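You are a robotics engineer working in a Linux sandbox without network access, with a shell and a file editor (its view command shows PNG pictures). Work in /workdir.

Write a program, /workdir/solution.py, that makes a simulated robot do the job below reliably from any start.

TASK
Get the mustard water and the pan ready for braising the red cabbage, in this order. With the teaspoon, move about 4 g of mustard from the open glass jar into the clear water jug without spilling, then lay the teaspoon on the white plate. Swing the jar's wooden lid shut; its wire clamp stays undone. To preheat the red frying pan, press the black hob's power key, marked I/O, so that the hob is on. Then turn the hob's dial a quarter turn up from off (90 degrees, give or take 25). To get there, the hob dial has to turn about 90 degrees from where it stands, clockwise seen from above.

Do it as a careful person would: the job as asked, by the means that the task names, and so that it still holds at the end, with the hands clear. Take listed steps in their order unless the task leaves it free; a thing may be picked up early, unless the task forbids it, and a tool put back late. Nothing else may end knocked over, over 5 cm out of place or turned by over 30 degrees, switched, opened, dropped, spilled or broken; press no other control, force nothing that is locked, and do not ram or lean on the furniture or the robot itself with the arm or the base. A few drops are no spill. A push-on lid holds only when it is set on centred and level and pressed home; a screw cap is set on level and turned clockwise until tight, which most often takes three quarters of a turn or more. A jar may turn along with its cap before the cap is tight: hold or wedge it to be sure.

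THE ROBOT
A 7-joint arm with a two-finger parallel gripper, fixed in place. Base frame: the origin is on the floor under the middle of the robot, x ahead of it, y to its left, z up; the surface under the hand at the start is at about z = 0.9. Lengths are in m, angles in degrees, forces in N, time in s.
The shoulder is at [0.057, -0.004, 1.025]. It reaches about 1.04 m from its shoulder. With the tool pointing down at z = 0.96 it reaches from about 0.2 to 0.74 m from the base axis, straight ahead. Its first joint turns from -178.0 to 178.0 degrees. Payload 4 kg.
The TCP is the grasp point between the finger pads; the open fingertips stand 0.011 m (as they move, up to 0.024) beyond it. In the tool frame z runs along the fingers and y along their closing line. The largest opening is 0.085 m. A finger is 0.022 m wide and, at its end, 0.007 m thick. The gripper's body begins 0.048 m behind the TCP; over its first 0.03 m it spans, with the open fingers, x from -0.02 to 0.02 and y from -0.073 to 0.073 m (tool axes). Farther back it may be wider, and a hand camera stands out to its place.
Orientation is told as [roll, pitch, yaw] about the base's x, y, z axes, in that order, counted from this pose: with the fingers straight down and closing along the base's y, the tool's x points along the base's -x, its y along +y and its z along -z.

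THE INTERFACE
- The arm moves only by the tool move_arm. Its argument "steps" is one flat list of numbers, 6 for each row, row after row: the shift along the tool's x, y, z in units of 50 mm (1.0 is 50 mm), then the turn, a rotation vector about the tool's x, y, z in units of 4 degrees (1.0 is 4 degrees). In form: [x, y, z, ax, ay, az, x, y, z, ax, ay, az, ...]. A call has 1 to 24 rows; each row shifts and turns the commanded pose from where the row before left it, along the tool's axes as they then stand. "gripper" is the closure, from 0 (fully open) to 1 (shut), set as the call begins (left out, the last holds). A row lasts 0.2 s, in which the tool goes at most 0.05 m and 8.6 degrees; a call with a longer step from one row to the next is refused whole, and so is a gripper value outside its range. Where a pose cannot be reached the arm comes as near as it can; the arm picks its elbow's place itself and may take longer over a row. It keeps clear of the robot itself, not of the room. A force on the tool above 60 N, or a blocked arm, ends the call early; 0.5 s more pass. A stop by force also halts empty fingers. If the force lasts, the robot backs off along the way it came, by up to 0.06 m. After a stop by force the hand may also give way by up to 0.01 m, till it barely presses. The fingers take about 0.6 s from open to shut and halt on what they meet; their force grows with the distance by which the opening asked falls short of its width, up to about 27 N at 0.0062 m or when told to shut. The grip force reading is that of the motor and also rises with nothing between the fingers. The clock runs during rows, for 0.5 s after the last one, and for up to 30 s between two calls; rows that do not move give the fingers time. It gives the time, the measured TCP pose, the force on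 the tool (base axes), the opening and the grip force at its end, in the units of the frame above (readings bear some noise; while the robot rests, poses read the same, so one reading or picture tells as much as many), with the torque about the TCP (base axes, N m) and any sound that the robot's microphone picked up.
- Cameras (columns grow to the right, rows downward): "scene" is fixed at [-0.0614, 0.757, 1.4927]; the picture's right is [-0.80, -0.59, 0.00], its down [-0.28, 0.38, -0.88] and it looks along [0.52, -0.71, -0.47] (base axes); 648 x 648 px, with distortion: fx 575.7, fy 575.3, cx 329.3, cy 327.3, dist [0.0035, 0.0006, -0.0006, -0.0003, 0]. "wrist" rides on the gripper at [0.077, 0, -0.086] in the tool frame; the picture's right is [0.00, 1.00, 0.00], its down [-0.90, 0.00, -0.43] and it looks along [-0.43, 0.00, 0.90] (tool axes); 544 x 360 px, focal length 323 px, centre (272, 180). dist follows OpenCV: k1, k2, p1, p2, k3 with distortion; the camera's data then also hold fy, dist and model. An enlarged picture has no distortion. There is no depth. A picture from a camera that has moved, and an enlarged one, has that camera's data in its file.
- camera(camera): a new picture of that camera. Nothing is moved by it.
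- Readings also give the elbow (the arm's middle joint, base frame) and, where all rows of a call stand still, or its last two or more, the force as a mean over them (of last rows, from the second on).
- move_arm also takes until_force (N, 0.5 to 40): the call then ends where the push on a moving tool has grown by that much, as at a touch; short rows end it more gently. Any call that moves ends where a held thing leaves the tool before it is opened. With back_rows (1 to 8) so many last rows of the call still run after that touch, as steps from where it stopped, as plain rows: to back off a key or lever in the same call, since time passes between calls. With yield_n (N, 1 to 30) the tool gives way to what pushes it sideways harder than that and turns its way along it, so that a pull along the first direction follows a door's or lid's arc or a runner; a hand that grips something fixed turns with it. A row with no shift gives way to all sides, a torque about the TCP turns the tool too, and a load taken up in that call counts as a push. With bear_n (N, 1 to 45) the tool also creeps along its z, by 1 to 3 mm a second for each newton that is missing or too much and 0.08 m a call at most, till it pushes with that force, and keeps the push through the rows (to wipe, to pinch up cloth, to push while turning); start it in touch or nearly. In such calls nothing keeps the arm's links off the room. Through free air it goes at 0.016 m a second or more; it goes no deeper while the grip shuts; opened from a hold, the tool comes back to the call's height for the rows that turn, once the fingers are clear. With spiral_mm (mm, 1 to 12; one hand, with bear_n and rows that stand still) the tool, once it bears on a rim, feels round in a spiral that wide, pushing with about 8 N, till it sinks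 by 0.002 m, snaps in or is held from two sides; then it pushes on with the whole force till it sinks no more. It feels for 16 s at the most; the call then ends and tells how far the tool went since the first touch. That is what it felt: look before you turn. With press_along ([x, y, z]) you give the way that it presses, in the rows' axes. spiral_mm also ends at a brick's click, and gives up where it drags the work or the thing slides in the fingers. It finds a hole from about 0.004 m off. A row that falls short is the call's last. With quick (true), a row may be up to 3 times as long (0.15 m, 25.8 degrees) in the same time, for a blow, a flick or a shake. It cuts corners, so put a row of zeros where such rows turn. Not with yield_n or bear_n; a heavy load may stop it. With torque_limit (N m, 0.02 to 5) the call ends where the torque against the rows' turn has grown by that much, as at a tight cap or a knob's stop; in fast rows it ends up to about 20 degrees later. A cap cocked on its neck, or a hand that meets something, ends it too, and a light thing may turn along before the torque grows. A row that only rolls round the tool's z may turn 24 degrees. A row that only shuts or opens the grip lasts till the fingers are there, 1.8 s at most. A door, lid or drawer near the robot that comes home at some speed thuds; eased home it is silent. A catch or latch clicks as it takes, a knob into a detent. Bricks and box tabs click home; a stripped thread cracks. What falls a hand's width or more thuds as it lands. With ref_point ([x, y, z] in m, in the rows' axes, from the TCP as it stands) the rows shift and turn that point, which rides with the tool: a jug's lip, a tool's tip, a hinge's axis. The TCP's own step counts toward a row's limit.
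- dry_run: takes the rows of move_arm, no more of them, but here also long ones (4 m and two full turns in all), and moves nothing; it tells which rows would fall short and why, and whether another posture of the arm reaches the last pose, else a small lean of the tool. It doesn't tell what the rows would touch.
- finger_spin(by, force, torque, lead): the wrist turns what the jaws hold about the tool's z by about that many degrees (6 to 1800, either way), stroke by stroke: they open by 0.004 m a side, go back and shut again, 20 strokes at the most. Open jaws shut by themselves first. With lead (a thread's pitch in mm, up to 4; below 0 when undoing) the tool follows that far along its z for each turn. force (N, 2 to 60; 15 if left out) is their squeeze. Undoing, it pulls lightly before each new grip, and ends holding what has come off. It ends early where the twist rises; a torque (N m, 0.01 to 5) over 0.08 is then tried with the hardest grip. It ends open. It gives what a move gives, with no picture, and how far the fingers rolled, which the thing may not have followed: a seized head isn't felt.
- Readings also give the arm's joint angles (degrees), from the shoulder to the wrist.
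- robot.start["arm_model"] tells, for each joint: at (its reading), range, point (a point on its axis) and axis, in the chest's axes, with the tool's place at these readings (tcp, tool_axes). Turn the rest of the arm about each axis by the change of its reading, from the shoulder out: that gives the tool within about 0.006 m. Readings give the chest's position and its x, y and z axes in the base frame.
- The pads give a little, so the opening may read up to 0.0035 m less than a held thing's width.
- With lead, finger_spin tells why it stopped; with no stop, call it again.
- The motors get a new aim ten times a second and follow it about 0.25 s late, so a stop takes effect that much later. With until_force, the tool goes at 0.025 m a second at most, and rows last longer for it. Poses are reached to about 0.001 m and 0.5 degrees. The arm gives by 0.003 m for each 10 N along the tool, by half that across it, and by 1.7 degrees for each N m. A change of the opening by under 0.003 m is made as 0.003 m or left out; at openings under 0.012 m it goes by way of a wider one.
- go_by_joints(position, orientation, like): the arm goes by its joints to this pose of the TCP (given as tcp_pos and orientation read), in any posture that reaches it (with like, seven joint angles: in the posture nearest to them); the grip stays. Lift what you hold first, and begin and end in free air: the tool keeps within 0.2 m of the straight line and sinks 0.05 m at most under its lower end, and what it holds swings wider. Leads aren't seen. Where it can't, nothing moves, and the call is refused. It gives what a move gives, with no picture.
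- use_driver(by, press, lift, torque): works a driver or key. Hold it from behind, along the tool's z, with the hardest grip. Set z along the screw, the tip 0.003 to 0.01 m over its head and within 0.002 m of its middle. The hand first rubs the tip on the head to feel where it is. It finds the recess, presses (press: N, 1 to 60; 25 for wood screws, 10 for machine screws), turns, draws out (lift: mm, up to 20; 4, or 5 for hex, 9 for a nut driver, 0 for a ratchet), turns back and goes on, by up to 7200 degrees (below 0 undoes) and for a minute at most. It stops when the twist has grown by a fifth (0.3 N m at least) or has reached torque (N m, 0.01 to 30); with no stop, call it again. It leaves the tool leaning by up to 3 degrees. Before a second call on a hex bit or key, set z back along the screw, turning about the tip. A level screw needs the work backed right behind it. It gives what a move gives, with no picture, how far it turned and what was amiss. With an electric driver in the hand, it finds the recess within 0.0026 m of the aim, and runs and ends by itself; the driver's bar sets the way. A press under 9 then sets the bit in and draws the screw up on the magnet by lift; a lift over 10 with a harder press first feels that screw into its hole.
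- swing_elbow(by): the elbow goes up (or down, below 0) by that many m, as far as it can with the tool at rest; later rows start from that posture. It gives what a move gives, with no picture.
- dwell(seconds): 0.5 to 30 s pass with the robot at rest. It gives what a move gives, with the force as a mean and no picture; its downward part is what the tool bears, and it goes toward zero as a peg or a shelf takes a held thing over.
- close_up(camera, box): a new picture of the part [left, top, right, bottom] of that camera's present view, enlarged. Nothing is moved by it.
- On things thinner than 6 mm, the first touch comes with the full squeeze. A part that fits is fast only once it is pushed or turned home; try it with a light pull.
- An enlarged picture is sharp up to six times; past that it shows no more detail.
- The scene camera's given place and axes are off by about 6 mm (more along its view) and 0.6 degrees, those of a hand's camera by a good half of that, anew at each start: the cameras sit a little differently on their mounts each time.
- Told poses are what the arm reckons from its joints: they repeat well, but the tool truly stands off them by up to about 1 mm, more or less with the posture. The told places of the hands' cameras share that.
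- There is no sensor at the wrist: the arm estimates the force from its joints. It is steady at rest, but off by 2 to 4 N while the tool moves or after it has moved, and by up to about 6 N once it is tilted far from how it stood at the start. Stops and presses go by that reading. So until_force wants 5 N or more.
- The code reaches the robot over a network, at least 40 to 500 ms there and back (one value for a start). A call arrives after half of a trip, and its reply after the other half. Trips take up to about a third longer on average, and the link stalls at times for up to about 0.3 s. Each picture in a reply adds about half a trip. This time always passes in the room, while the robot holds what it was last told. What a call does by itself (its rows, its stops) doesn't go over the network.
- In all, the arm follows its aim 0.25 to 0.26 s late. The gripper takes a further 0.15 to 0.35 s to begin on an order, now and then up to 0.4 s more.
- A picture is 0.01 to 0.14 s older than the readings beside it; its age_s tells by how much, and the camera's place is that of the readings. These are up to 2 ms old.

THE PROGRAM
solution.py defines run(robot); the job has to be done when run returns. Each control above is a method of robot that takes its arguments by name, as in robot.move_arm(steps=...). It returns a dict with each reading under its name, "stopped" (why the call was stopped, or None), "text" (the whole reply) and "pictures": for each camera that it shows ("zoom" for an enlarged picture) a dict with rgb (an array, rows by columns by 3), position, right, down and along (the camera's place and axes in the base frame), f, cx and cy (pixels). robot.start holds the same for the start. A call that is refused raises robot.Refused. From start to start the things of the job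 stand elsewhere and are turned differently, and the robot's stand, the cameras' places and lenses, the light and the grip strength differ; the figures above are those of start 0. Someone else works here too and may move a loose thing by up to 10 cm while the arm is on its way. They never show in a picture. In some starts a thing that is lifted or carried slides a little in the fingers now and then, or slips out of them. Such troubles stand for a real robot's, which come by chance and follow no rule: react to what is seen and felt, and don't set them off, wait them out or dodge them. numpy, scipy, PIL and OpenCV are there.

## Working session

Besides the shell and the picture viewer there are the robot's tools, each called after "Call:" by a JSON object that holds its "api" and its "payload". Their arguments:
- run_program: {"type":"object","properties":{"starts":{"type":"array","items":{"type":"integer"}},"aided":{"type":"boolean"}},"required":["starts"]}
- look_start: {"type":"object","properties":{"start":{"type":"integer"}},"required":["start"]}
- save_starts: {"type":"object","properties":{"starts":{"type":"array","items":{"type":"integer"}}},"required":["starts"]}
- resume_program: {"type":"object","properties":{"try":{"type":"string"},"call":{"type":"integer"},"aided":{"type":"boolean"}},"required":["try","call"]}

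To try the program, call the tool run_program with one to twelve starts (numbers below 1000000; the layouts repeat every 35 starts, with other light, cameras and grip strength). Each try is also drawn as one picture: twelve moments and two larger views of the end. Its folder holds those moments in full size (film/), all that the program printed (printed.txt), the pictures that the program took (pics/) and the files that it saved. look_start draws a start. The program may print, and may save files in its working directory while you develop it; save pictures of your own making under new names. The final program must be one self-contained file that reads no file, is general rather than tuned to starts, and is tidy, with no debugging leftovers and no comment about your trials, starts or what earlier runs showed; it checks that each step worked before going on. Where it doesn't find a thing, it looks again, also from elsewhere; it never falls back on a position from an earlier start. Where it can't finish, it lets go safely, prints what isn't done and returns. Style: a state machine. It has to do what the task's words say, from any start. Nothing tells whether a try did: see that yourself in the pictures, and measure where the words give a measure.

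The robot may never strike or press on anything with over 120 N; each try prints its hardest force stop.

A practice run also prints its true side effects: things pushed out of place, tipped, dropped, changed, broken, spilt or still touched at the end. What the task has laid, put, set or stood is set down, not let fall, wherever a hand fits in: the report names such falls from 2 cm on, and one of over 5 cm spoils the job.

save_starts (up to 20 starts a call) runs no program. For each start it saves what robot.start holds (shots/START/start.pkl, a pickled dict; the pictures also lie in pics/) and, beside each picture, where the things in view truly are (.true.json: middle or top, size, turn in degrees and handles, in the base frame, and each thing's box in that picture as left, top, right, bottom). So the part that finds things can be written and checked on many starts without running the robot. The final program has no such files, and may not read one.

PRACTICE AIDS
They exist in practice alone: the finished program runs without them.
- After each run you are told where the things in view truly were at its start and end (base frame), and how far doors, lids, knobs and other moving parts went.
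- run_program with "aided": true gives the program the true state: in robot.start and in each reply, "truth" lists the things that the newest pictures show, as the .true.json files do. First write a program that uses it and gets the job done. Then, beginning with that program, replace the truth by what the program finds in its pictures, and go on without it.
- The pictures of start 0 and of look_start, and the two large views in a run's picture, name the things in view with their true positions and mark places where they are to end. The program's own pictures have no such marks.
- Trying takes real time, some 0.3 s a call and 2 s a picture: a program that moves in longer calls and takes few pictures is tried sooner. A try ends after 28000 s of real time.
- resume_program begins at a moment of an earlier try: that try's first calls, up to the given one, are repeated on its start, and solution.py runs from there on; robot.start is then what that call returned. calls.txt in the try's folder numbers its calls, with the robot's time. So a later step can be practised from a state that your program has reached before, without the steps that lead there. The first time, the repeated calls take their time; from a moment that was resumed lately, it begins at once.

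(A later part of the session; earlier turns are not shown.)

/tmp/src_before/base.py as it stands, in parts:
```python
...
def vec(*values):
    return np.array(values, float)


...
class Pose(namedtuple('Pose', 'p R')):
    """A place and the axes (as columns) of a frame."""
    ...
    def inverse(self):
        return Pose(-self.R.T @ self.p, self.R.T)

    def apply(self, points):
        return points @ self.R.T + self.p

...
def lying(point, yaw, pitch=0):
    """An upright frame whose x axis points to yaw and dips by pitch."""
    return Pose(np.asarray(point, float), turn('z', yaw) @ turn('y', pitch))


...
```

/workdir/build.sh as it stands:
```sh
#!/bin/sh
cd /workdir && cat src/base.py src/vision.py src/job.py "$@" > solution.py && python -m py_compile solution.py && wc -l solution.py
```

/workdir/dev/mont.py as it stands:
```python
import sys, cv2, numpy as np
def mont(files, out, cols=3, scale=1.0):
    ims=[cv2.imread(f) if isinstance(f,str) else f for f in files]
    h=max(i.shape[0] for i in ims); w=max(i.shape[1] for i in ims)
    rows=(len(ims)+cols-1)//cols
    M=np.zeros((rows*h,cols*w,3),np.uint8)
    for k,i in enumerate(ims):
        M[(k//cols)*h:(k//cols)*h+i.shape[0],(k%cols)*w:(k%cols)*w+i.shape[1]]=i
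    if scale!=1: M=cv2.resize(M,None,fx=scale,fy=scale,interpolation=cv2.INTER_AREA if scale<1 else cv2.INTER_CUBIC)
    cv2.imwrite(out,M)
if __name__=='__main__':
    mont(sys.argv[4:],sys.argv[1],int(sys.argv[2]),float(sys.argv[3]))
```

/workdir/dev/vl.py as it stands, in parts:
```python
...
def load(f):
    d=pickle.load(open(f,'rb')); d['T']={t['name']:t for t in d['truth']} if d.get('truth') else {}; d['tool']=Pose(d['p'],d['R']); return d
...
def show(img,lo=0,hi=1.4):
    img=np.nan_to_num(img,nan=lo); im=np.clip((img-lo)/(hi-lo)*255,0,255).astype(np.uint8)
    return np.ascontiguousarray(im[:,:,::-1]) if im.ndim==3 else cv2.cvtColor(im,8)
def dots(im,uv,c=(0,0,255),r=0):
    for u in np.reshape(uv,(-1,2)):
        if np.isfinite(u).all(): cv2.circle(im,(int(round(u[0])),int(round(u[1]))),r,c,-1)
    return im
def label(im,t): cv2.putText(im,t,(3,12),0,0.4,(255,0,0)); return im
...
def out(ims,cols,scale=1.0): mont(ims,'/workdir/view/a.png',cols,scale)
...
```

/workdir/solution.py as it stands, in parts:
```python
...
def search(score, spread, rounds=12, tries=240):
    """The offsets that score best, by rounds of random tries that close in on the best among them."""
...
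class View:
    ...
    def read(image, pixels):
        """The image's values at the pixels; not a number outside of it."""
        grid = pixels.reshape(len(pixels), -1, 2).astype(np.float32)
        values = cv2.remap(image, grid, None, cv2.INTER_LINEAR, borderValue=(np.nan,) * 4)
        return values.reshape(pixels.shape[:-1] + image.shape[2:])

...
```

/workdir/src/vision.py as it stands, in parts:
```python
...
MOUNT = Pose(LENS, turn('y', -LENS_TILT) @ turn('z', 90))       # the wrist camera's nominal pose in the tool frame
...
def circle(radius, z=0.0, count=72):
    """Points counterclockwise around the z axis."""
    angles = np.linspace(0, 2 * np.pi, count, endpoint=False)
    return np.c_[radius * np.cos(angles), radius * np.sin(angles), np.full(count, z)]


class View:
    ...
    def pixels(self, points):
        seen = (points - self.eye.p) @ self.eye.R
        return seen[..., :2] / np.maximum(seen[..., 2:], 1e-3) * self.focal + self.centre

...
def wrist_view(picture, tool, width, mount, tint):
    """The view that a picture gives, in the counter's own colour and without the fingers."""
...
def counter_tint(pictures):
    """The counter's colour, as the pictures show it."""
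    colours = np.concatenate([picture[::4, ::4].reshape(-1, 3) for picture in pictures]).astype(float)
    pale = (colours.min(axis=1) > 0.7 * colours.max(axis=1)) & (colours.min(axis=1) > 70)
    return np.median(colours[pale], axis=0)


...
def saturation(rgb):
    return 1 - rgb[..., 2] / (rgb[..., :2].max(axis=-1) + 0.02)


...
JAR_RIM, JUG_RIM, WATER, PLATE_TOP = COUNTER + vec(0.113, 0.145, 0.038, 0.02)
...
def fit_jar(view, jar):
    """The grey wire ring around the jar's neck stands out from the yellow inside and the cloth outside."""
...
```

```bash
cd /workdir && ls runs/036_start465/film/ && python - <<'E'
import cv2,glob
im=cv2.imread('/workdir/runs/036_start465/film.png'); print(im.shape)
cv2.imwrite('/workdir/view/a.png',im[600:])
E
```

```text
00_0s.png
01_19s.png
02_30s.png
03_45s.png
04_60s.png
05_72s.png
06_79s.png
07_94s.png
08_107s.png
09_128s.png
10_144s.png
11_154s.png
(1000, 1280, 3)
```

View /workdir/view/a.png

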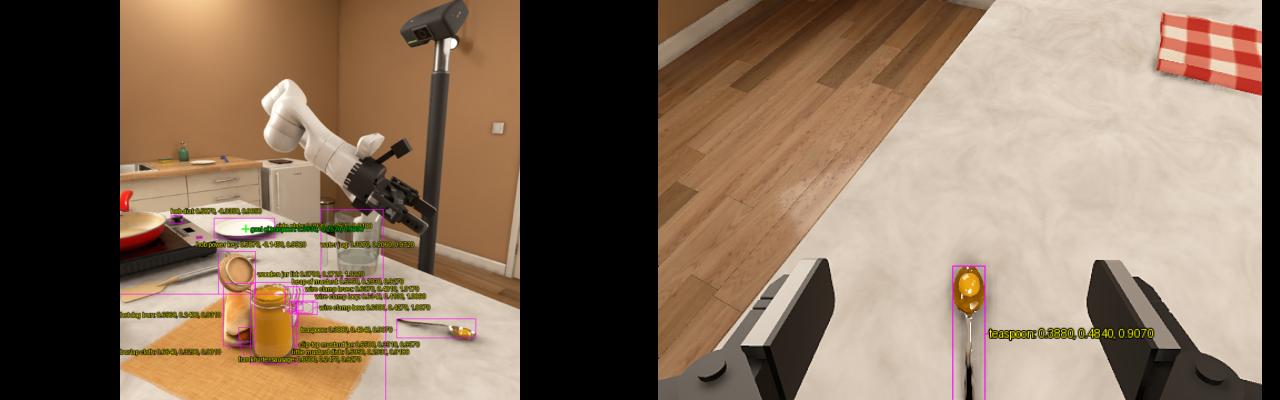

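```bash
cd /workdir && ./build.sh && python - <<'E'
import ast,re,collections
src=open('solution.py').read(); t=ast.parse(src)
names=collections.Counter(re.findall(r'[A-Za-z_]\w*',src))
defs=[]
for n in ast.walk(t):
    if isinstance(n,(ast.FunctionDef,ast.ClassDef)): defs.append(n.name)
    elif isinstance(n,ast.Name) and isinstance(n.ctx,ast.Store): defs.append(n.id)
    elif isinstance(n,ast.Attribute) and isinstance(n.ctx,ast.Store): defs.append(n.attr)
    elif isinstance(n,ast.alias): defs.append(n.asname or n.name)
print('once:',sorted({d for d in defs if names[d]<2}))
# unused locals/args
for f in ast.walk(t):
    if isinstance(f,ast.FunctionDef):
        st={n.id for n in ast.walk(f) if isinstance(n,ast.Name) and isinstance(n.ctx,ast.Store)}|{a.arg for a in f.args.args}
        ld={n.id for n in ast.walk(f) if isinstance(n,ast.Name) and isinstance(n.ctx,ast.Load)}
        u=st-ld-{'_','self'}
        if u: print(f.name,u)
print([l for l in src.split('\n') if re.search(r'open\(|pickle|truth|debug|trial|start \d|TODO',l)])
print(max(map(len,src.split('\n'))), len(src.split('\n')))
E
python -m pyflakes solution.py 2>&1 | head; sed -n '/^class Job/,/# -- plans/p' solution.py
```

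```text
1500 solution.py
once: ['__matmul__']
['        trials = mean + rng.standard_normal((tries, len(spread))) @ root', '        best = trials[np.argsort(score(trials))[-tries // 10:]] - mean', '    def rate(trials):', '        offsets = trials * (axes @ spread) @ axes', '        return score(lambda points: pose.apply(displaced(points, offsets))) - leash * (trials ** 2).sum(axis=1)']
120 1501
python3.13: No module named pyflakes
class Job:
    """The state machine: each state is a method that does one step, checks it and returns the next state."""

    PATIENCE = 12                                # so often a state may be entered

    def __init__(self, robot):
        self.arm = Arm(robot)
        self.scene = Scene(self.arm)
        self.troubles = (Trouble, robot.Refused)
        self.visits = Counter()
        self.fall_back = {self.turn_spoon: self.take_spoon, self.flip_spoon: self.take_spoon,
                          self.level_spoon: self.take_spoon, self.scoop: self.reach_jar,
                          self.press_key: self.check_hob, self.turn_dial: self.check_hob}
        self.yaw = None                          # of the teaspoon in the jar
        self.drain = 31                          # the pitch at which the bowl leaves the mustard: steeper holds less
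        self.grams = 0.0                         # of mustard in the teaspoon, as last seen
        self.dial = None                         # how far the dial stands from off
        self.todo = {'mustard': 'the mustard is not in the jug', 'teaspoon': 'the teaspoon is not on the plate',
                     'lid': 'the jar is not shut', 'key': 'the hob is not on', 'dial': 'the dial is not turned up'}

    def run(self):
        state = self.look_around
        while state is not None and self.visits[state] < self.PATIENCE:
            state = self.attempt(state)
        if self.todo:
            self.give_up()
        print('Not done: %s.' % '; '.join(self.todo.values()) if self.todo else 'All done.')

    def attempt(self, state):
        self.visits[state] += 1
        try:
            return state()
        except self.troubles as trouble:
            print('%s: %s' % (state.__name__, trouble))
            return self.recover(state)

    def recover(self, state):
        """Back out of whatever the hand was at, and tell where to go on."""
        arm = self.arm
        state = self.fall_back.get(state, state)
        if arm.hold is not None and not self.grips_spoon():
            self.scene.places['teaspoon'], arm.hold = self.below_hold(COUNTER + BOWL_HEIGHT), None
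            state, self.grams = self.take_spoon, 0.0
        anew = state == self.take_spoon
        try:
            if arm.hold is None:
                arm.grip(max(0.0, 0.8 - arm.width / 0.085))
                arm.rise()
                arm.grip(0.0)
            else:
                if arm.pose.p[2] < TRAVEL_HEIGHT:
                    arm.lift(0.04, step=0.008)
                    arm.wait(2)
                self.check_hold()
        except self.troubles as trouble:
            print('recover: %s' % trouble)
            anew = True
        return self.put_spoon_back if anew and arm.hold is not None else state

    def give_up(self):
        """Set the teaspoon down if it is held, and take the hand out of the way."""
        for _ in range(3):
            if self.arm.hold is not None:
                self.attempt(self.put_spoon_back)
        self.recover(None)

    # -- handling the teaspoon

    def grips_spoon(self):
        return 0.004 < self.arm.width < 0.012

    def scoop_grip(self, spoon):
        """The grip from behind; the farther off the jar is, the flatter it has to be for the arm to reach into it."""
        lean = np.interp(apart(self.scene.places['jar'].p, SHOULDER), (0.75, 0.81), (60, 70))
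        return hand(LOWER_CORNER, spoon.apply(SCOOP_GRIP), spoon.yaw, lean)

    def holding(self, spoon):
        """The tool pose that has the held teaspoon at the given pose."""
        return spoon @ self.arm.hold.inverse()

    def check_hold(self):
        """See how the teaspoon sits in the fingers now; returns the view."""
        arm = self.arm
        if not self.grips_spoon():
            raise Trouble('the teaspoon is not in the fingers')
        view = self.scene.look_in_hand()
        score, hold = fit_held_spoon(view, arm.pose, arm.hold)
        if score < 0.22:
            raise Trouble('the teaspoon does not show in the fingers')
        arm.hold = hold
        return view

    def check_load(self):
        view = self.check_hold()
        self.grams = mustard_in_bowl(view, self.arm.pose @ self.arm.hold)

    def pinch(self, grip):
        """Feel for the counter with the fingertips on both sides of the handle, and close them just above it."""
        arm = self.arm
        arm.move(grip.shifted(7 * MM * UP), step=0.015, gripper=AJAR)
        arm.touch(-0.015 * UP)
        if abs(arm.pose.p[2] - grip.p[2]) > 6 * MM:
            raise Trouble('the fingertips did not meet the counter')
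        arm.lift(2 * MM)
        arm.grip(1.0)
        if not self.grips_spoon():
            raise Trouble('the fingers missed the teaspoon')

    def bring(self, tool):
        """Take the teaspoon to a tool pose; with mustard in it, keep it level and stop above that place."""
        arm, spoon = self.arm, tool @ self.arm.hold
        if self.grams > TRACE:
            way = self.level_way(arm.pose, at_height(spoon.p, JUG_RIM + OVER_JUG), spoon.yaw)
            if arm.ease_along(way, arm.joints) > -0.3:
                arm.follow(way)
                return
        arm.travel(tool)

    def below_hold(self, z):
        """Where the teaspoon comes to lie when it leaves the fingers."""
        spoon = self.arm.pose @ self.arm.hold
        return lying(at_height(spoon.p, z), spoon.yaw)

    def let_go(self, spoon):
        self.arm.grip(AJAR)
        self.scene.places['teaspoon'], self.arm.hold = spoon, None
        self.arm.lift(0.03)
        self.arm.rise(gripper=0.0)

    def set_down(self, spoon, height=0.012):
        """Feel the held teaspoon down from a height till it rests at about the given pose, and let go."""
        arm = self.arm
        arm.move(self.holding(spoon.shifted(height * UP)), step=0.01)
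        if not arm.touch(-(height + 0.012) * UP, 5) or not self.grips_spoon():
            raise Trouble('the teaspoon was not set down')
        arm.lift(MM)
        self.let_go(self.below_hold(spoon.p[2]))

    # -- plans
```

```bash
cd /workdir && sed -i 's/\btrials\b/samples/g' src/vision.py && ./build.sh && awk 'length>120{print FILENAME": "FNR}' solution.py; python -c "import solution" && md5sum solution.py
```

```text
1500 solution.py
99fecc30a6842daf60b9825ced9a9725  solution.py
```

Call:
{"api": "run_program", "payload": {"starts": [20,21,22,23,24,25,26,27,28,29]}}

```text
start 20: the program ran to its end; ended at 253 s after 130 calls; force stops 0; side effects: none; picture: runs/037_start20/film.png
truly, at the start (base frame, m): teaspoon middle [0.42, 0.221, 0.907], turned 161.0 degrees; clip-top mustard jar middle [0.7, 0.301, 0.957], turned -76.0 degrees; water jug middle [0.418, 0.048, 0.972], turned -10.0 degrees; side plate middle [0.42, -0.336, 0.91], turned -141.0 degrees; wooden jar lid middle [0.72, 0.222, 1.022], turned to 125.0 degrees (shut 0.0, open 125.0); hob power key middle [0.637, -0.195, 0.952], slid to -0.0 (shut 0.0, open 0.002); hob dial middle [0.637, -0.385, 0.965], turned to 0.0 degrees (shut 0.0, open 235.0); silicone turner middle [0.697, -0.065, 0.908], turned -180.0 degrees
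truly, at the end (base frame, m): teaspoon middle [0.42, -0.337, 0.913], turned 20.0 degrees; clip-top mustard jar middle [0.7, 0.301, 0.957], turned -76.0 degrees; water jug middle [0.418, 0.048, 0.972], turned -10.0 degrees; side plate middle [0.42, -0.336, 0.91], turned -141.0 degrees; wooden jar lid middle [0.7, 0.3, 1.022], turned to -0.0 degrees (shut 0.0, open 125.0); hob power key middle [0.637, -0.195, 0.952], slid to -0.0 (shut 0.0, open 0.002); hob dial middle [0.637, -0.385, 0.965], turned to 89.8 degrees (shut 0.0, open 235.0); red frying pan middle [0.796, -0.389, 0.995], turned -108.0 degrees; glass hob middle [0.785, -0.3, 0.926], turned -90.0 degrees; silicone turner middle [0.697, -0.065, 0.908], turned -180.0 degrees; linen drawer middle [0.456, -0.377, 0.768], slid to 0.0 (shut 0.0, open 0.34); red cabbage shred middle [0.963, -0.059, 0.954], turned -123.0 degrees
truly, parts that move: wooden jar lid turns from 0 (shut) to 125 (open) degrees: 125 at the start, -0 to 125 on the way, -0 at the end; hob power key slides from 0 (shut) to 2 (open) mm: -0 at the start, -0 to 0.9 on the way, -0 at the end; hob dial turns from 0 (shut) to 235 (open) degrees: 0 at the start, 0 to 89.9 on the way, 89.8 at the end; wire clamp lever turns from 0 (shut) to 155 (open) degrees: 155 at the start, 153.1 to 155 on the way, 153.1 at the end; wire clamp loop turns from 0 (shut) to 235 (open) degrees: 235 at the start, 235 to 235 on the way, 235 at the end; wire clamp bow slides from 0 (shut) to 9 (open) mm: -0 at the start, -0 to -0 on the way, -0 at the end; utensil drawer slides from 0 (shut) to 340 (open) mm: 0 at the start, 0 to 0 on the way, 0 at the end; linen drawer slides from 0 (shut) to 340 (open) mm: 0 at the start, 0 to 0 on the way, 0 at the end
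All done.

start 21: the program ran to its end; ended at 240 s after 111 calls; force stops 0; side effects: none; picture: runs/037_start21/film.png
truly, at the start (base frame, m): teaspoon middle [0.414, 0.289, 0.907], turned -68.0 degrees; clip-top mustard jar middle [0.7, 0.301, 0.957], turned -76.0 degrees; water jug middle [0.375, 0.097, 0.972], turned -146.0 degrees; side plate middle [0.392, -0.359, 0.91], turned 164.0 degrees; wooden jar lid middle [0.72, 0.222, 1.022], turned to 125.0 degrees (shut 0.0, open 125.0); hob power key middle [0.637, -0.195, 0.952], slid to -0.0 (shut 0.0, open 0.002); hob dial middle [0.637, -0.385, 0.965], turned to 0.0 degrees (shut 0.0, open 235.0)
truly, at the end (base frame, m): teaspoon middle [0.392, -0.36, 0.913], turned 20.0 degrees; clip-top mustard jar middle [0.7, 0.301, 0.957], turned -76.0 degrees; water jug middle [0.375, 0.097, 0.972], turned -146.0 degrees; side plate middle [0.392, -0.359, 0.91], turned 164.0 degrees; wooden jar lid middle [0.7, 0.3, 1.022], turned to -0.0 degrees (shut 0.0, open 125.0); hob power key middle [0.637, -0.195, 0.952], slid to -0.0 (shut 0.0, open 0.002); hob dial middle [0.637, -0.385, 0.965], turned to 90.0 degrees (shut 0.0, open 235.0); red frying pan middle [0.796, -0.389, 0.995], turned -108.0 degrees; glass hob middle [0.785, -0.3, 0.926], turned -90.0 degrees; silicone turner middle [0.697, -0.065, 0.908], turned 180.0 degrees; red cabbage shred middle [0.963, -0.059, 0.954], turned -123.0 degrees
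truly, parts that move: wooden jar lid turns from 0 (shut) to 125 (open) degrees: 125 at the start, -0 to 125 on the way, -0 at the end; hob power key slides from 0 (shut) to 2 (open) mm: -0 at the start, -0 to 0.9 on the way, -0 at the end; hob dial turns from 0 (shut) to 235 (open) degrees: 0 at the start, 0 to 90 on the way, 90 at the end; wire clamp lever turns from 0 (shut) to 155 (open) degrees: 155 at the start, 152.9 to 155 on the way, 152.9 at the end; wire clamp loop turns from 0 (shut) to 235 (open) degrees: 235 at the start, 235 to 235 on the way, 235 at the end; wire clamp bow slides from 0 (shut) to 9 (open) mm: -0 at the start, -0 to -0 on the way, -0 at the end
All done.

start 22: the program ran to its end; ended at 366 s after 197 calls; force stops 0; side effects: none; picture: runs/037_start22/film.png
truly, at the start (base frame, m): teaspoon middle [0.283, 0.465, 0.907], turned -62.0 degrees; clip-top mustard jar middle [0.7, 0.301, 0.957], turned -76.0 degrees; water jug middle [0.383, 0.032, 0.972], turned -171.0 degrees; side plate middle [0.417, -0.256, 0.91], turned 109.0 degrees; wooden jar lid middle [0.72, 0.222, 1.022], turned to 125.0 degrees (shut 0.0, open 125.0); hob power key middle [0.637, -0.195, 0.952], slid to -0.0 (shut 0.0, open 0.002); hob dial middle [0.637, -0.385, 0.965], turned to 0.0 degrees (shut 0.0, open 235.0)
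truly, at the end (base frame, m): teaspoon middle [0.419, -0.257, 0.913], turned -130.0 degrees; clip-top mustard jar middle [0.7, 0.301, 0.957], turned -76.0 degrees; water jug middle [0.383, 0.032, 0.972], turned -171.0 degrees; side plate middle [0.417, -0.256, 0.91], turned 109.0 degrees; wooden jar lid middle [0.72, 0.222, 1.022], turned to 125.0 degrees (shut 0.0, open 125.0); hob power key middle [0.637, -0.195, 0.952], slid to -0.0 (shut 0.0, open 0.002); hob dial middle [0.637, -0.385, 0.965], turned to 0.0 degrees (shut 0.0, open 235.0); hot dog bun middle [0.706, 0.19, 0.931]; frankfurter sausage middle [0.7, 0.197, 0.927]; heap of mustard middle [0.645, 0.243, 0.927]; wire clamp lever middle [0.687, 0.351, 1.017], turned to 153.9 degrees (shut 0.0, open 155.0); little mustard dish middle [0.645, 0.243, 0.918], turned -93.0 degrees; wire clamp loop middle [0.684, 0.363, 1.006], turned to 235.0 degrees (shut 0.0, open 235.0); burlap cloth middle [0.714, 0.279, 0.901], its own corners [[0.517, 0.386, 0.901], [0.667, 0.059, 0.901], [0.912, 0.172, 0.901], [0.765, 0.5, 0.901]], 100% lying open; wire clamp bow middle [0.68, 0.377, 1.007], slid to -0.0 (shut 0.0, open 0.009); silicone turner middle [0.697, -0.065, 0.908], turned 180.0 degrees
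truly, parts that move: wooden jar lid turns from 0 (shut) to 125 (open) degrees: 125 at the start, 125 to 125 on the way, 125 at the end; hob power key slides from 0 (shut) to 2 (open) mm: -0 at the start, -0 to -0 on the way, -0 at the end; hob dial turns from 0 (shut) to 235 (open) degrees: 0 at the start, 0 to 0 on the way, 0 at the end; wire clamp lever turns from 0 (shut) to 155 (open) degrees: 155 at the start, 153.9 to 155 on the way, 153.9 at the end; wire clamp bow slides from 0 (shut) to 9 (open) mm: -0 at the start, -0 to -0 on the way, -0 at the end; wire clamp loop turns from 0 (shut) to 235 (open) degrees: 235 at the start, 235 to 235 on the way, 235 at the end
take_spoon: the arm did not get there: stopped in row 4: the held thing left the tool; the commanded pose is now the measured one
shut_lid: the jar is not where it was
shut_lid: the jar is not where it was
shut_lid: the jar is not where it was
shut_lid: the jar is not where it was
shut_lid: the jar is not where it was
shut_lid: the jar is not where it was
shut_lid: the jar is not where it was
shut_lid: the jar is not where it was
shut_lid: the jar is not where it was
shut_lid: the jar is not where it was
shut_lid: the jar is not where it was
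shut_lid: the jar is not where it was
Not done: the jar is not shut; the hob is not on; the dial is not turned up.

start 23: the program ran to its end; ended at 257 s after 133 calls; force stops 0; side effects: none; picture: runs/037_start23/film.png
truly, at the start (base frame, m): teaspoon middle [0.388, 0.424, 0.907], turned -56.0 degrees; clip-top mustard jar middle [0.65, 0.251, 0.957], turned -76.0 degrees; water jug middle [0.307, 0.02, 0.972], turned 95.0 degrees; side plate middle [0.347, -0.275, 0.91], turned 161.0 degrees; wooden jar lid middle [0.67, 0.172, 1.022], turned to 125.0 degrees (shut 0.0, open 125.0); hob power key middle [0.587, -0.245, 0.952], slid to -0.0 (shut 0.0, open 0.002); hob dial middle [0.587, -0.435, 0.965], turned to 0.0 degrees (shut 0.0, open 235.0); heap of mustard middle [0.595, 0.194, 0.927]; little mustard dish middle [0.595, 0.193, 0.918], turned -92.0 degrees; wire clamp lever middle [0.637, 0.301, 1.017], turned to 155.0 degrees (shut 0.0, open 155.0); wire clamp loop middle [0.634, 0.313, 1.006], turned to 235.0 degrees (shut 0.0, open 235.0); frankfurter sausage middle [0.65, 0.147, 0.927]; hot dog bun middle [0.656, 0.14, 0.931]; wire clamp bow middle [0.63, 0.327, 1.007], slid to -0.0 (shut 0.0, open 0.009); utensil drawer middle [0.406, 0.15, 0.768], slid to 0.0 (shut 0.0, open 0.34); burlap cloth middle [0.664, 0.229, 0.901], its own corners [[0.467, 0.336, 0.901], [0.617, 0.009, 0.901], [0.862, 0.122, 0.901], [0.715, 0.45, 0.901]], 100% lying open
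truly, at the end (base frame, m): teaspoon middle [0.342, -0.281, 0.915], turned 50.0 degrees; clip-top mustard jar middle [0.65, 0.251, 0.957], turned -76.0 degrees; water jug middle [0.307, 0.02, 0.972], turned 95.0 degrees; side plate middle [0.347, -0.275, 0.91], turned 161.0 degrees; wooden jar lid middle [0.65, 0.25, 1.021], turned to -0.0 degrees (shut 0.0, open 125.0); hob power key middle [0.587, -0.245, 0.952], slid to -0.0 (shut 0.0, open 0.002); hob dial middle [0.587, -0.435, 0.965], turned to 90.2 degrees (shut 0.0, open 235.0); red frying pan middle [0.746, -0.439, 0.995], turned -108.0 degrees; glass hob middle [0.735, -0.35, 0.926], turned -90.0 degrees; silicone turner middle [0.647, -0.115, 0.908], turned 180.0 degrees; linen drawer middle [0.406, -0.427, 0.768], slid to 0.0 (shut 0.0, open 0.34); red cabbage shred middle [0.913, -0.109, 0.954], turned -123.0 degrees
truly, parts that move: wooden jar lid turns from 0 (shut) to 125 (open) degrees: 125 at the start, -0 to 125 on the way, -0 at the end; hob power key slides from 0 (shut) to 2 (open) mm: -0 at the start, -0 to 0.9 on the way, -0 at the end; hob dial turns from 0 (shut) to 235 (open) degrees: 0 at the start, 0 to 90.2 on the way, 90.2 at the end; wire clamp lever turns from 0 (shut) to 155 (open) degrees: 155 at the start, 153 to 155 on the way, 153 at the end; wire clamp loop turns from 0 (shut) to 235 (open) degrees: 235 at the start, 235 to 235 on the way, 235 at the end; wire clamp bow slides from 0 (shut) to 9 (open) mm: -0 at the start, -0 to -0 on the way, -0 at the end; utensil drawer slides from 0 (shut) to 340 (open) mm: 0 at the start, 0 to 0 on the way, 0 at the end; linen drawer slides from 0 (shut) to 340 (open) mm: 0 at the start, 0 to 0 on the way, 0 at the end
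All done.

start 24: the program ran to its end; ended at 202 s after 110 calls; force stops 0; side effects: none; picture: runs/037_start24/film.png
truly, at the start (base frame, m): teaspoon middle [0.368, 0.401, 0.907], turned -16.0 degrees; clip-top mustard jar middle [0.65, 0.351, 0.957], turned -76.0 degrees; water jug middle [0.357, 0.091, 0.972], turned 122.0 degrees; side plate middle [0.397, -0.272, 0.91], turned -54.0 degrees; wooden jar lid middle [0.67, 0.272, 1.022], turned to 125.0 degrees (shut 0.0, open 125.0); hob power key middle [0.587, -0.145, 0.952], slid to -0.0 (shut 0.0, open 0.002); hob dial middle [0.587, -0.335, 0.965], turned to 0.0 degrees (shut 0.0, open 235.0); silicone turner middle [0.647, -0.015, 0.908], turned -180.0 degrees
truly, at the end (base frame, m): teaspoon middle [0.398, -0.271, 0.913], turned 60.0 degrees; clip-top mustard jar middle [0.65, 0.351, 0.957], turned -76.0 degrees; water jug middle [0.357, 0.091, 0.972], turned 122.0 degrees; side plate middle [0.397, -0.272, 0.91], turned -54.0 degrees; wooden jar lid middle [0.65, 0.35, 1.021], turned to -0.0 degrees (shut 0.0, open 125.0); hob power key middle [0.587, -0.145, 0.952], slid to -0.0 (shut 0.0, open 0.002); hob dial middle [0.587, -0.335, 0.965], turned to 89.7 degrees (shut 0.0, open 235.0); red frying pan middle [0.746, -0.339, 0.995], turned -108.0 degrees; glass hob middle [0.735, -0.25, 0.926], turned -90.0 degrees; silicone turner middle [0.647, -0.015, 0.908], turned -180.0 degrees; linen drawer middle [0.406, -0.327, 0.768], slid to 0.0 (shut 0.0, open 0.34); red cabbage shred middle [0.913, -0.009, 0.954], turned -123.0 degrees
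truly, parts that move: wooden jar lid turns from 0 (shut) to 125 (open) degrees: 125 at the start, -0 to 125 on the way, -0 at the end; hob power key slides from 0 (shut) to 2 (open) mm: -0 at the start, -0 to 0.9 on the way, -0 at the end; hob dial turns from 0 (shut) to 235 (open) degrees: 0 at the start, 0 to 89.7 on the way, 89.7 at the end; wire clamp lever turns from 0 (shut) to 155 (open) degrees: 155 at the start, 153.5 to 155 on the way, 153.5 at the end; wire clamp loop turns from 0 (shut) to 235 (open) degrees: 235 at the start, 235 to 235 on the way, 235 at the end; wire clamp bow slides from 0 (shut) to 9 (open) mm: -0 at the start, -0 to -0 on the way, -0 at the end; utensil drawer slides from 0 (shut) to 340 (open) mm: 0 at the start, 0 to 0 on the way, 0 at the end; linen drawer slides from 0 (shut) to 340 (open) mm: 0 at the start, 0 to 0 on the way, 0 at the end
All done.

start 25: the program ran to its end; ended at 284 s after 132 calls; force stops 0; side effects: none; picture: runs/037_start25/film.png
truly, at the start (base frame, m): teaspoon middle [0.303, 0.514, 0.907], turned 74.0 degrees; clip-top mustard jar middle [0.65, 0.401, 0.957], turned -76.0 degrees; water jug middle [0.337, 0.157, 0.972], turned -131.0 degrees; side plate middle [0.395, -0.166, 0.91], turned -22.0 degrees; wooden jar lid middle [0.67, 0.322, 1.022], turned to 125.0 degrees (shut 0.0, open 125.0); hob power key middle [0.587, -0.095, 0.952], slid to -0.0 (shut 0.0, open 0.002); hob dial middle [0.587, -0.285, 0.965], turned to 0.0 degrees (shut 0.0, open 235.0); silicone turner middle [0.648, 0.035, 0.908], turned 180.0 degrees
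truly, at the end (base frame, m): teaspoon middle [0.393, -0.166, 0.913], turned 70.0 degrees; clip-top mustard jar middle [0.65, 0.401, 0.957], turned -76.0 degrees; water jug middle [0.337, 0.157, 0.972], turned -131.0 degrees; side plate middle [0.395, -0.166, 0.91], turned -22.0 degrees; wooden jar lid middle [0.65, 0.4, 1.022], turned to -0.0 degrees (shut 0.0, open 125.0); hob power key middle [0.587, -0.095, 0.952], slid to -0.0 (shut 0.0, open 0.002); hob dial middle [0.587, -0.285, 0.965], turned to 90.1 degrees (shut 0.0, open 235.0); red frying pan middle [0.746, -0.289, 0.995], turned -108.0 degrees; glass hob middle [0.735, -0.2, 0.926], turned -90.0 degrees; silicone turner middle [0.648, 0.035, 0.908], turned 180.0 degrees
truly, parts that move: wooden jar lid turns from 0 (shut) to 125 (open) degrees: 125 at the start, -0 to 125 on the way, -0 at the end; hob power key slides from 0 (shut) to 2 (open) mm: -0 at the start, -0 to 0.9 on the way, -0 at the end; hob dial turns from 0 (shut) to 235 (open) degrees: 0 at the start, 0 to 90.1 on the way, 90.1 at the end; wire clamp lever turns from 0 (shut) to 155 (open) degrees: 155 at the start, 152.8 to 155 on the way, 152.8 at the end; wire clamp loop turns from 0 (shut) to 235 (open) degrees: 235 at the start, 235 to 235 on the way, 235 at the end; wire clamp bow slides from 0 (shut) to 9 (open) mm: -0 at the start, -0 to -0 on the way, -0 at the end
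All done.

start 26: the program ran to its end; ended at 143 s after 86 calls; force stops 0; side effects: none; picture: runs/037_start26/film.png
truly, at the start (base frame, m): teaspoon middle [0.246, 0.509, 0.907], turned 129.0 degrees; clip-top mustard jar middle [0.65, 0.351, 0.957], turned -76.0 degrees; water jug middle [0.346, 0.049, 0.972], turned 167.0 degrees; side plate middle [0.362, -0.224, 0.91], turned 35.0 degrees; wooden jar lid middle [0.67, 0.272, 1.022], turned to 125.0 degrees (shut 0.0, open 125.0); hob power key middle [0.587, -0.145, 0.952], slid to -0.0 (shut 0.0, open 0.002); hob dial middle [0.587, -0.335, 0.965], turned to 0.0 degrees (shut 0.0, open 235.0); heap of mustard middle [0.595, 0.294, 0.927]; silicone turner middle [0.647, -0.015, 0.908], turned 180.0 degrees; little mustard dish middle [0.595, 0.293, 0.918], turned -92.0 degrees; hot dog bun middle [0.656, 0.24, 0.931]; frankfurter sausage middle [0.65, 0.247, 0.927]
truly, at the end (base frame, m): teaspoon middle [0.246, 0.509, 0.907], turned 129.0 degrees; clip-top mustard jar middle [0.65, 0.351, 0.957], turned -76.0 degrees; water jug middle [0.346, 0.049, 0.972], turned 167.0 degrees; side plate middle [0.362, -0.224, 0.91], turned 35.0 degrees; wooden jar lid middle [0.67, 0.272, 1.022], turned to 125.0 degrees (shut 0.0, open 125.0); hob power key middle [0.587, -0.145, 0.952], slid to -0.0 (shut 0.0, open 0.002); hob dial middle [0.587, -0.335, 0.965], turned to 0.0 degrees (shut 0.0, open 235.0); red frying pan middle [0.746, -0.339, 0.995], turned -108.0 degrees; olive oil bottle middle [0.895, -0.51, 1.032], turned 90.0 degrees; glass hob middle [0.735, -0.25, 0.926], turned -90.0 degrees; glass hob cord middle [0.975, -0.477, 0.909]
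truly, parts that move: wooden jar lid turns from 0 (shut) to 125 (open) degrees: 125 at the start, 125 to 125 on the way, 125 at the end; hob power key slides from 0 (shut) to 2 (open) mm: -0 at the start, -0 to -0 on the way, -0 at the end; hob dial turns from 0 (shut) to 235 (open) degrees: 0 at the start, 0 to 0 on the way, 0 at the end; wire clamp lever turns from 0 (shut) to 155 (open) degrees: 155 at the start, 155 to 155 on the way, 155 at the end; wire clamp bow slides from 0 (shut) to 9 (open) mm: -0 at the start, -0 to -0 on the way, -0 at the end; wire clamp loop turns from 0 (shut) to 235 (open) degrees: 235 at the start, 235 to 235 on the way, 235 at the end
turn_spoon: the teaspoon lies where the hand cannot get at it
turn_spoon: the teaspoon lies where the hand cannot get at it
turn_spoon: the teaspoon lies where the hand cannot get at it
turn_spoon: the teaspoon lies where the hand cannot get at it
turn_spoon: the teaspoon lies where the hand cannot get at it
turn_spoon: the teaspoon lies where the hand cannot get at it
turn_spoon: the teaspoon lies where the hand cannot get at it
turn_spoon: the teaspoon lies where the hand cannot get at it
turn_spoon: the teaspoon lies where the hand cannot get at it
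turn_spoon: the teaspoon lies where the hand cannot get at it
turn_spoon: the teaspoon lies where the hand cannot get at it
turn_spoon: the teaspoon lies where the hand cannot get at it
Not done: the mustard is not in the jug; the teaspoon is not on the plate; the jar is not shut; the hob is not on; the dial is not turned up.

start 27: the program ran to its end; ended at 171 s after 83 calls; force stops 0; side effects: none; picture: runs/037_start27/film.png
truly, at the start (base frame, m): teaspoon middle [0.423, 0.236, 0.907], turned -153.0 degrees; clip-top mustard jar middle [0.7, 0.301, 0.957], turned -76.0 degrees; water jug middle [0.367, 0.117, 0.972], turned 0.0 degrees; side plate middle [0.394, -0.221, 0.91], turned 8.0 degrees; wooden jar lid middle [0.72, 0.222, 1.022], turned to 125.0 degrees (shut 0.0, open 125.0); hob power key middle [0.637, -0.195, 0.952], slid to -0.0 (shut 0.0, open 0.002); hob dial middle [0.637, -0.385, 0.965], turned to 0.0 degrees (shut 0.0, open 235.0)
truly, at the end (base frame, m): teaspoon middle [0.423, 0.236, 0.907], turned -153.0 degrees; clip-top mustard jar middle [0.7, 0.301, 0.957], turned -76.0 degrees; water jug middle [0.367, 0.117, 0.972], turned 0.0 degrees; side plate middle [0.394, -0.221, 0.91], turned 8.0 degrees; wooden jar lid middle [0.72, 0.222, 1.022], turned to 125.0 degrees (shut 0.0, open 125.0); hob power key middle [0.637, -0.195, 0.952], slid to -0.0 (shut 0.0, open 0.002); hob dial middle [0.637, -0.385, 0.965], turned to 0.0 degrees (shut 0.0, open 235.0); heap of mustard middle [0.645, 0.244, 0.927]; little mustard dish middle [0.645, 0.243, 0.918], turned -92.0 degrees; wire clamp lever middle [0.687, 0.351, 1.017], turned to 155.0 degrees (shut 0.0, open 155.0); wire clamp loop middle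 [0.684, 0.363, 1.006], turned to 235.0 degrees (shut 0.0, open 235.0); wire clamp bow middle [0.68, 0.377, 1.007], slid to -0.0 (shut 0.0, open 0.009); frankfurter sausage middle [0.7, 0.197, 0.927]; hot dog bun middle [0.706, 0.19, 0.931]; burlap cloth middle [0.714, 0.279, 0.901], its own corners [[0.517, 0.386, 0.901], [0.667, 0.059, 0.901], [0.912, 0.172, 0.901], [0.765, 0.5, 0.901]], 100% lying open
truly, parts that move: wooden jar lid turns from 0 (shut) to 125 (open) degrees: 125 at the start, 125 to 125 on the way, 125 at the end; hob power key slides from 0 (shut) to 2 (open) mm: -0 at the start, -0 to -0 on the way, -0 at the end; hob dial turns from 0 (shut) to 235 (open) degrees: 0 at the start, 0 to 0 on the way, 0 at the end; wire clamp lever turns from 0 (shut) to 155 (open) degrees: 155 at the start, 155 to 155 on the way, 155 at the end; wire clamp loop turns from 0 (shut) to 235 (open) degrees: 235 at the start, 235 to 235 on the way, 235 at the end; wire clamp bow slides from 0 (shut) to 9 (open) mm: -0 at the start, -0 to -0 on the way, -0 at the end
turn_spoon: the teaspoon lies where the hand cannot get at it
turn_spoon: the teaspoon lies where the hand cannot get at it
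turn_spoon: the teaspoon lies where the hand cannot get at it
turn_spoon: the teaspoon lies where the hand cannot get at it
turn_spoon: the teaspoon lies where the hand cannot get at it
turn_spoon: the teaspoon lies where the hand cannot get at it
turn_spoon: the teaspoon lies where the hand cannot get at it
turn_spoon: the teaspoon lies where the hand cannot get at it
turn_spoon: the teaspoon lies where the hand cannot get at it
turn_spoon: the teaspoon lies where the hand cannot get at it
turn_spoon: the teaspoon lies where the hand cannot get at it
turn_spoon: the teaspoon lies where the hand cannot get at it
Not done: the mustard is not in the jug; the teaspoon is not on the plate; the jar is not shut; the hob is not on; the dial is not turned up.

start 28: the program ran to its end; ended at 257 s after 136 calls; force stops 0; side effects: none; picture: runs/037_start28/film.png
truly, at the start (base frame, m): teaspoon middle [0.35, 0.578, 0.907], turned 137.0 degrees; clip-top mustard jar middle [0.65, 0.401, 0.957], turned -76.0 degrees; water jug middle [0.339, 0.214, 0.972], turned 128.0 degrees; side plate middle [0.42, -0.171, 0.91], turned -91.0 degrees; wooden jar lid middle [0.67, 0.322, 1.022], turned to 125.0 degrees (shut 0.0, open 125.0); hob power key middle [0.587, -0.095, 0.952], slid to -0.0 (shut 0.0, open 0.002); hob dial middle [0.587, -0.285, 0.965], turned to 0.0 degrees (shut 0.0, open 235.0); silicone turner middle [0.648, 0.035, 0.908], turned 180.0 degrees
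truly, at the end (base frame, m): teaspoon middle [0.422, -0.169, 0.913], turned 70.0 degrees; clip-top mustard jar middle [0.65, 0.401, 0.957], turned -76.0 degrees; water jug middle [0.339, 0.214, 0.972], turned 128.0 degrees; side plate middle [0.42, -0.171, 0.91], turned -91.0 degrees; wooden jar lid middle [0.65, 0.4, 1.021], turned to -0.0 degrees (shut 0.0, open 125.0); hob power key middle [0.587, -0.095, 0.952], slid to -0.0 (shut 0.0, open 0.002); hob dial middle [0.587, -0.285, 0.965], turned to 89.6 degrees (shut 0.0, open 235.0); red frying pan middle [0.746, -0.289, 0.995], turned -108.0 degrees; glass hob middle [0.735, -0.2, 0.926], turned -90.0 degrees; silicone turner middle [0.648, 0.035, 0.908], turned 180.0 degrees; linen drawer middle [0.406, -0.277, 0.768], slid to 0.0 (shut 0.0, open 0.34)
truly, parts that move: wooden jar lid turns from 0 (shut) to 125 (open) degrees: 125 at the start, -0 to 125 on the way, -0 at the end; hob power key slides from 0 (shut) to 2 (open) mm: -0 at the start, -0 to 1 on the way, -0 at the end; hob dial turns from 0 (shut) to 235 (open) degrees: 0 at the start, 0 to 89.6 on the way, 89.6 at the end; wire clamp lever turns from 0 (shut) to 155 (open) degrees: 155 at the start, 153.1 to 155 on the way, 153.1 at the end; wire clamp loop turns from 0 (shut) to 235 (open) degrees: 235 at the start, 235 to 235 on the way, 235 at the end; wire clamp bow slides from 0 (shut) to 9 (open) mm: -0 at the start, -0 to -0 on the way, -0 at the end; utensil drawer slides from 0 (shut) to 340 (open) mm: 0 at the start, 0 to 0 on the way, 0 at the end; cutlery drawer slides from 0 (shut) to 340 (open) mm: 0 at the start, 0 to 0 on the way, 0 at the end
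All done.

start 29: the program ran to its end; ended at 264 s after 128 calls; force stops 0; side effects: none; picture: runs/037_start29/film.png
truly, at the start (base frame, m): teaspoon middle [0.366, 0.379, 0.907], turned 57.0 degrees; clip-top mustard jar middle [0.65, 0.351, 0.957], turned -76.0 degrees; water jug middle [0.334, 0.092, 0.972], turned 91.0 degrees; side plate middle [0.294, -0.363, 0.91], turned -85.0 degrees; wooden jar lid middle [0.67, 0.272, 1.022], turned to 125.0 degrees (shut 0.0, open 125.0); hob power key middle [0.587, -0.145, 0.952], slid to -0.0 (shut 0.0, open 0.002); hob dial middle [0.587, -0.335, 0.965], turned to 0.0 degrees (shut 0.0, open 235.0); silicone turner middle [0.647, -0.015, 0.908], turned 180.0 degrees; heap of mustard middle [0.595, 0.294, 0.927]; little mustard dish middle [0.595, 0.293, 0.918], turned -92.0 degrees; hot dog bun middle [0.656, 0.24, 0.931]; frankfurter sausage middle [0.65, 0.247, 0.927]
truly, at the end (base frame, m): teaspoon middle [0.293, -0.363, 0.913], turned 40.0 degrees; clip-top mustard jar middle [0.65, 0.351, 0.957], turned -76.0 degrees; water jug middle [0.334, 0.092, 0.972], turned 91.0 degrees; side plate middle [0.294, -0.363, 0.91], turned -85.0 degrees; wooden jar lid middle [0.65, 0.35, 1.022], turned to -0.0 degrees (shut 0.0, open 125.0); hob power key middle [0.587, -0.145, 0.952], slid to -0.0 (shut 0.0, open 0.002); hob dial middle [0.587, -0.335, 0.965], turned to 90.7 degrees (shut 0.0, open 235.0); red frying pan middle [0.746, -0.339, 0.995], turned -108.0 degrees; glass hob middle [0.735, -0.25, 0.926], turned -90.0 degrees; silicone turner middle [0.647, -0.015, 0.908], turned 180.0 degrees; linen drawer middle [0.406, -0.327, 0.768], slid to 0.0 (shut 0.0, open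 0.34); red cabbage shred middle [0.913, -0.009, 0.954], turned -123.0 degrees
truly, parts that move: wooden jar lid turns from 0 (shut) to 125 (open) degrees: 125 at the start, -0 to 125 on the way, -0 at the end; hob power key slides from 0 (shut) to 2 (open) mm: -0 at the start, -0 to 0.9 on the way, -0 at the end; hob dial turns from 0 (shut) to 235 (open) degrees: 0 at the start, 0 to 90.7 on the way, 90.7 at the end; wire clamp lever turns from 0 (shut) to 155 (open) degrees: 155 at the start, 153.4 to 155 on the way, 153.4 at the end; wire clamp loop turns from 0 (shut) to 235 (open) degrees: 235 at the start, 235 to 235 on the way, 235 at the end; wire clamp bow slides from 0 (shut) to 9 (open) mm: -0 at the start, -0 to -0 on the way, -0 at the end; utensil drawer slides from 0 (shut) to 340 (open) mm: 0 at the start, 0 to 0 on the way, 0 at the end; linen drawer slides from 0 (shut) to 340 (open) mm: 0 at the start, 0 to 0 on the way, 0 at the end
All done.
```

```bash
cd /workdir && ls runs/037_start22/pics | tail -12; ls runs/037_start22/pics | wc -l; sed -n '95,135p' runs/037_start22/calls.txt | tr '\n' ';'; cat runs/037_start22/pics/$(ls runs/037_start22/pics | grep json | tail -1)
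```

```text
218_wrist.json
218_wrist.png
220_zoom.json
220_zoom.png
222_zoom.json
222_zoom.png
226_wrist.json
226_wrist.png
227_zoom.json
227_zoom.png
229_zoom.json
229_zoom.png
148
95 201.5 s move_arm;96 211.1 s go_by_joints;97 212.6 s move_arm;98 212.9 s close_up;99 213.7 s camera;100 217.1 s move_arm;101 217.3 s close_up;102 218.2 s camera;103 220.1 s move_arm;104 222.4 s move_arm;105 223.6 s move_arm;106 225.9 s move_arm;107 227.5 s move_arm;108 229.4 s move_arm;109 233.8 s move_arm;110 234.1 s camera;111 234.5 s close_up;112 240.4 s move_arm;113 240.7 s camera;114 241.1 s close_up;115 244.1 s move_arm;116 244.3 s close_up;117 246.2 s move_arm;118 248.0 s move_arm;119 250.7 s move_arm;120 251.0 s camera;121 251.4 s close_up;122 254.4 s move_arm;123 254.7 s close_up;124 256.6 s move_arm;125 258.4 s move_arm;126 261.1 s move_arm;127 261.4 s camera;128 261.8 s close_up;129 264.8 s move_arm;130 265.0 s close_up;131 267.0 s move_arm;132 268.7 s move_arm;133 271.5 s move_arm;134 271.7 s camera;135 272.1 s close_up;{"position": [0.7244, 0.1319, 1.2239], "right": [0.9048, -0.426, -0.0028], "down": [-0.3876, -0.8206, -0.42], "along": [0.1766, 0.3811, -0.9075], "f": 565.2, "cx": 475.3, "cy": 272.6, "age_s": 0.096}
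```

```bash
cd /workdir/dev && cat > pl.py <<'E'
from vl import *
import json
def picview(f,tint=None,width=0.085):
    """View from an unaided run's pics folder (camera pose as told)."""
    j=json.load(open(f[:-4]+'.json')); rgb=cv2.imread(f)[:,:,::-1].copy()
    if tint is None: tint=counter_tint([cv2.imread(g)[:,:,::-1] for g in sorted(glob.glob(os.path.dirname(f)+'/*_wrist.png'))[1:7]])
    eye=Pose(vec(*j['position']),np.array([j['right'],j['down'],j['along']]).T); U,_,W=np.linalg.svd(eye.R); eye=Pose(eye.p,U@W)
    pic=dict(rgb=rgb,f=j['f'],cx=j['cx'],cy=j['cy']); tool=eye@MOUNT.inverse()
    v=wrist_view(pic,tool,width,MOUNT,tint); v.raw=rgb; v.name=f[14:]; return v
E
cat > t72.py <<'E'
from pl import *
ims=[]; t=lying(vec(0.7,0.301,JAR_RIM),-76)
for n in '226_wrist 227_zoom 229_zoom 222_zoom'.split():
    v=picview('/workdir/runs/037_start22/pics/%s.png'%n); s,p=fit_jar(v,t); print(n,s,p.p)
    im=np.ascontiguousarray(v.raw[:,:,::-1]); dots(im,v.pixels(p.apply(circle(0.031,-0.013))),(255,0,0)); ims.append(label(im,n))
    if n in('227_zoom','229_zoom'): ims.append(show(saturation(v.rgb),0,1))
out(ims,2,1.1)
E
python t72.py
```

```text
226_wrist 0.68017906 [0.7  0.3  1.01]
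227_zoom 0.8409542 [0.7  0.3  1.01]
229_zoom 0.080980994 [0.7  0.31 1.01]
222_zoom 0.07384279 [0.7  0.31 1.01]
```

View /workdir/view/a.png

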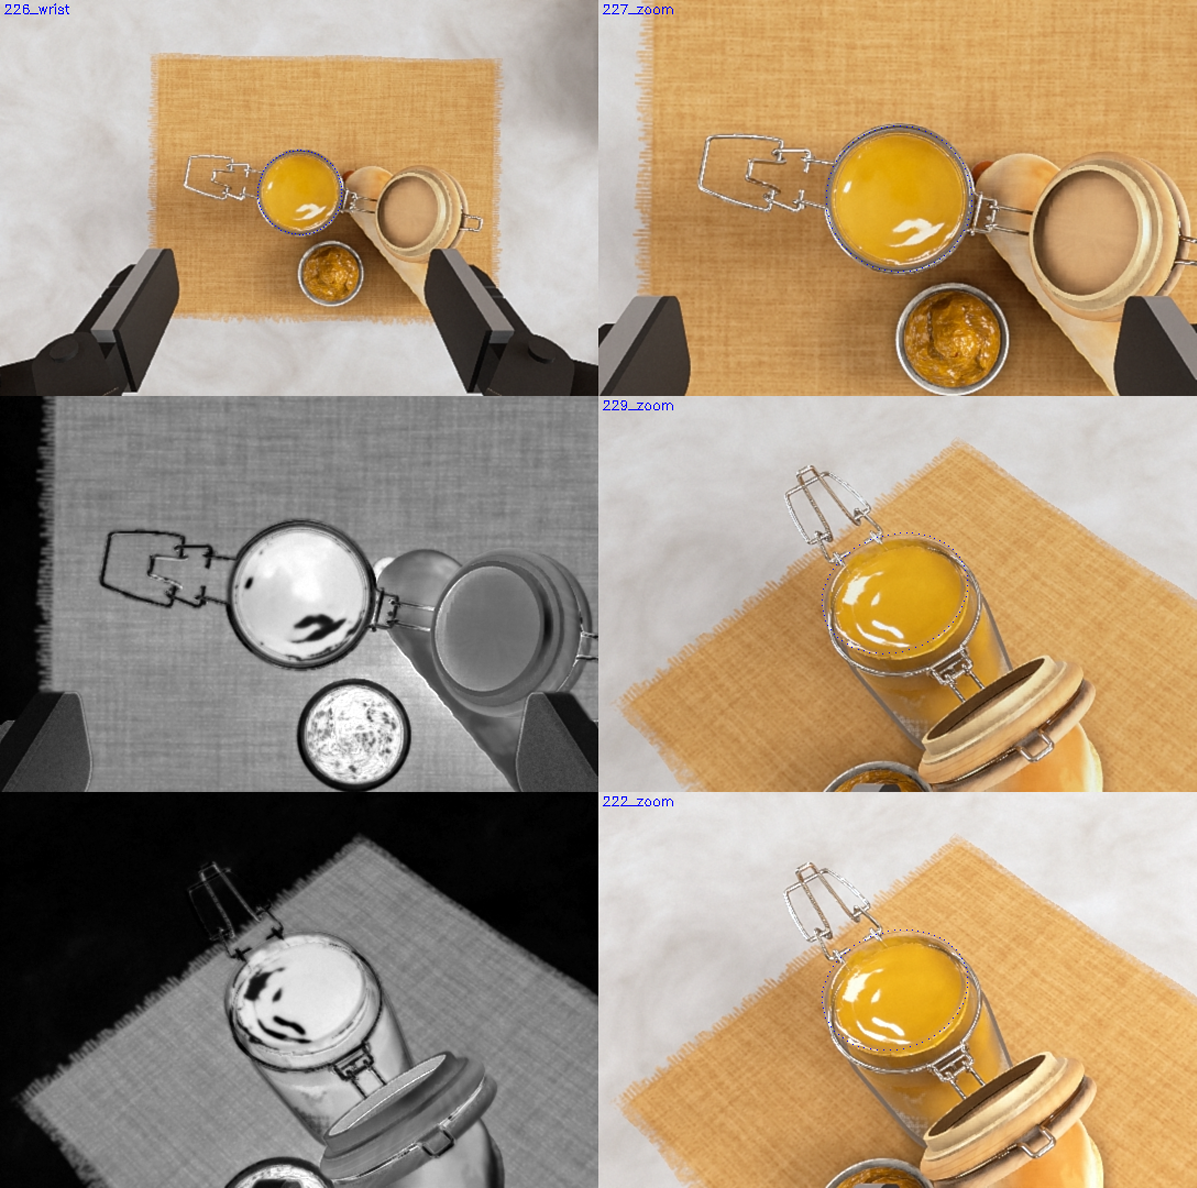

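Call:
{"api": "save_starts", "payload": {"starts": [20,21,22,23,24,25,26,27,28,29]}}

```text
shots/20: start.pkl, pics/000_scene.true.json, pics/000_wrist.true.json
shots/21: start.pkl, pics/000_scene.true.json, pics/000_wrist.true.json
shots/22: start.pkl, pics/000_scene.true.json, pics/000_wrist.true.json
shots/23: start.pkl, pics/000_scene.true.json, pics/000_wrist.true.json
shots/24: start.pkl, pics/000_scene.true.json, pics/000_wrist.true.json
shots/25: start.pkl, pics/000_scene.true.json, pics/000_wrist.true.json
shots/26: start.pkl, pics/000_scene.true.json, pics/000_wrist.true.json
shots/27: start.pkl, pics/000_scene.true.json, pics/000_wrist.true.json
shots/28: start.pkl, pics/000_scene.true.json, pics/000_wrist.true.json
shots/29: start.pkl, pics/000_scene.true.json, pics/000_wrist.true.json
```

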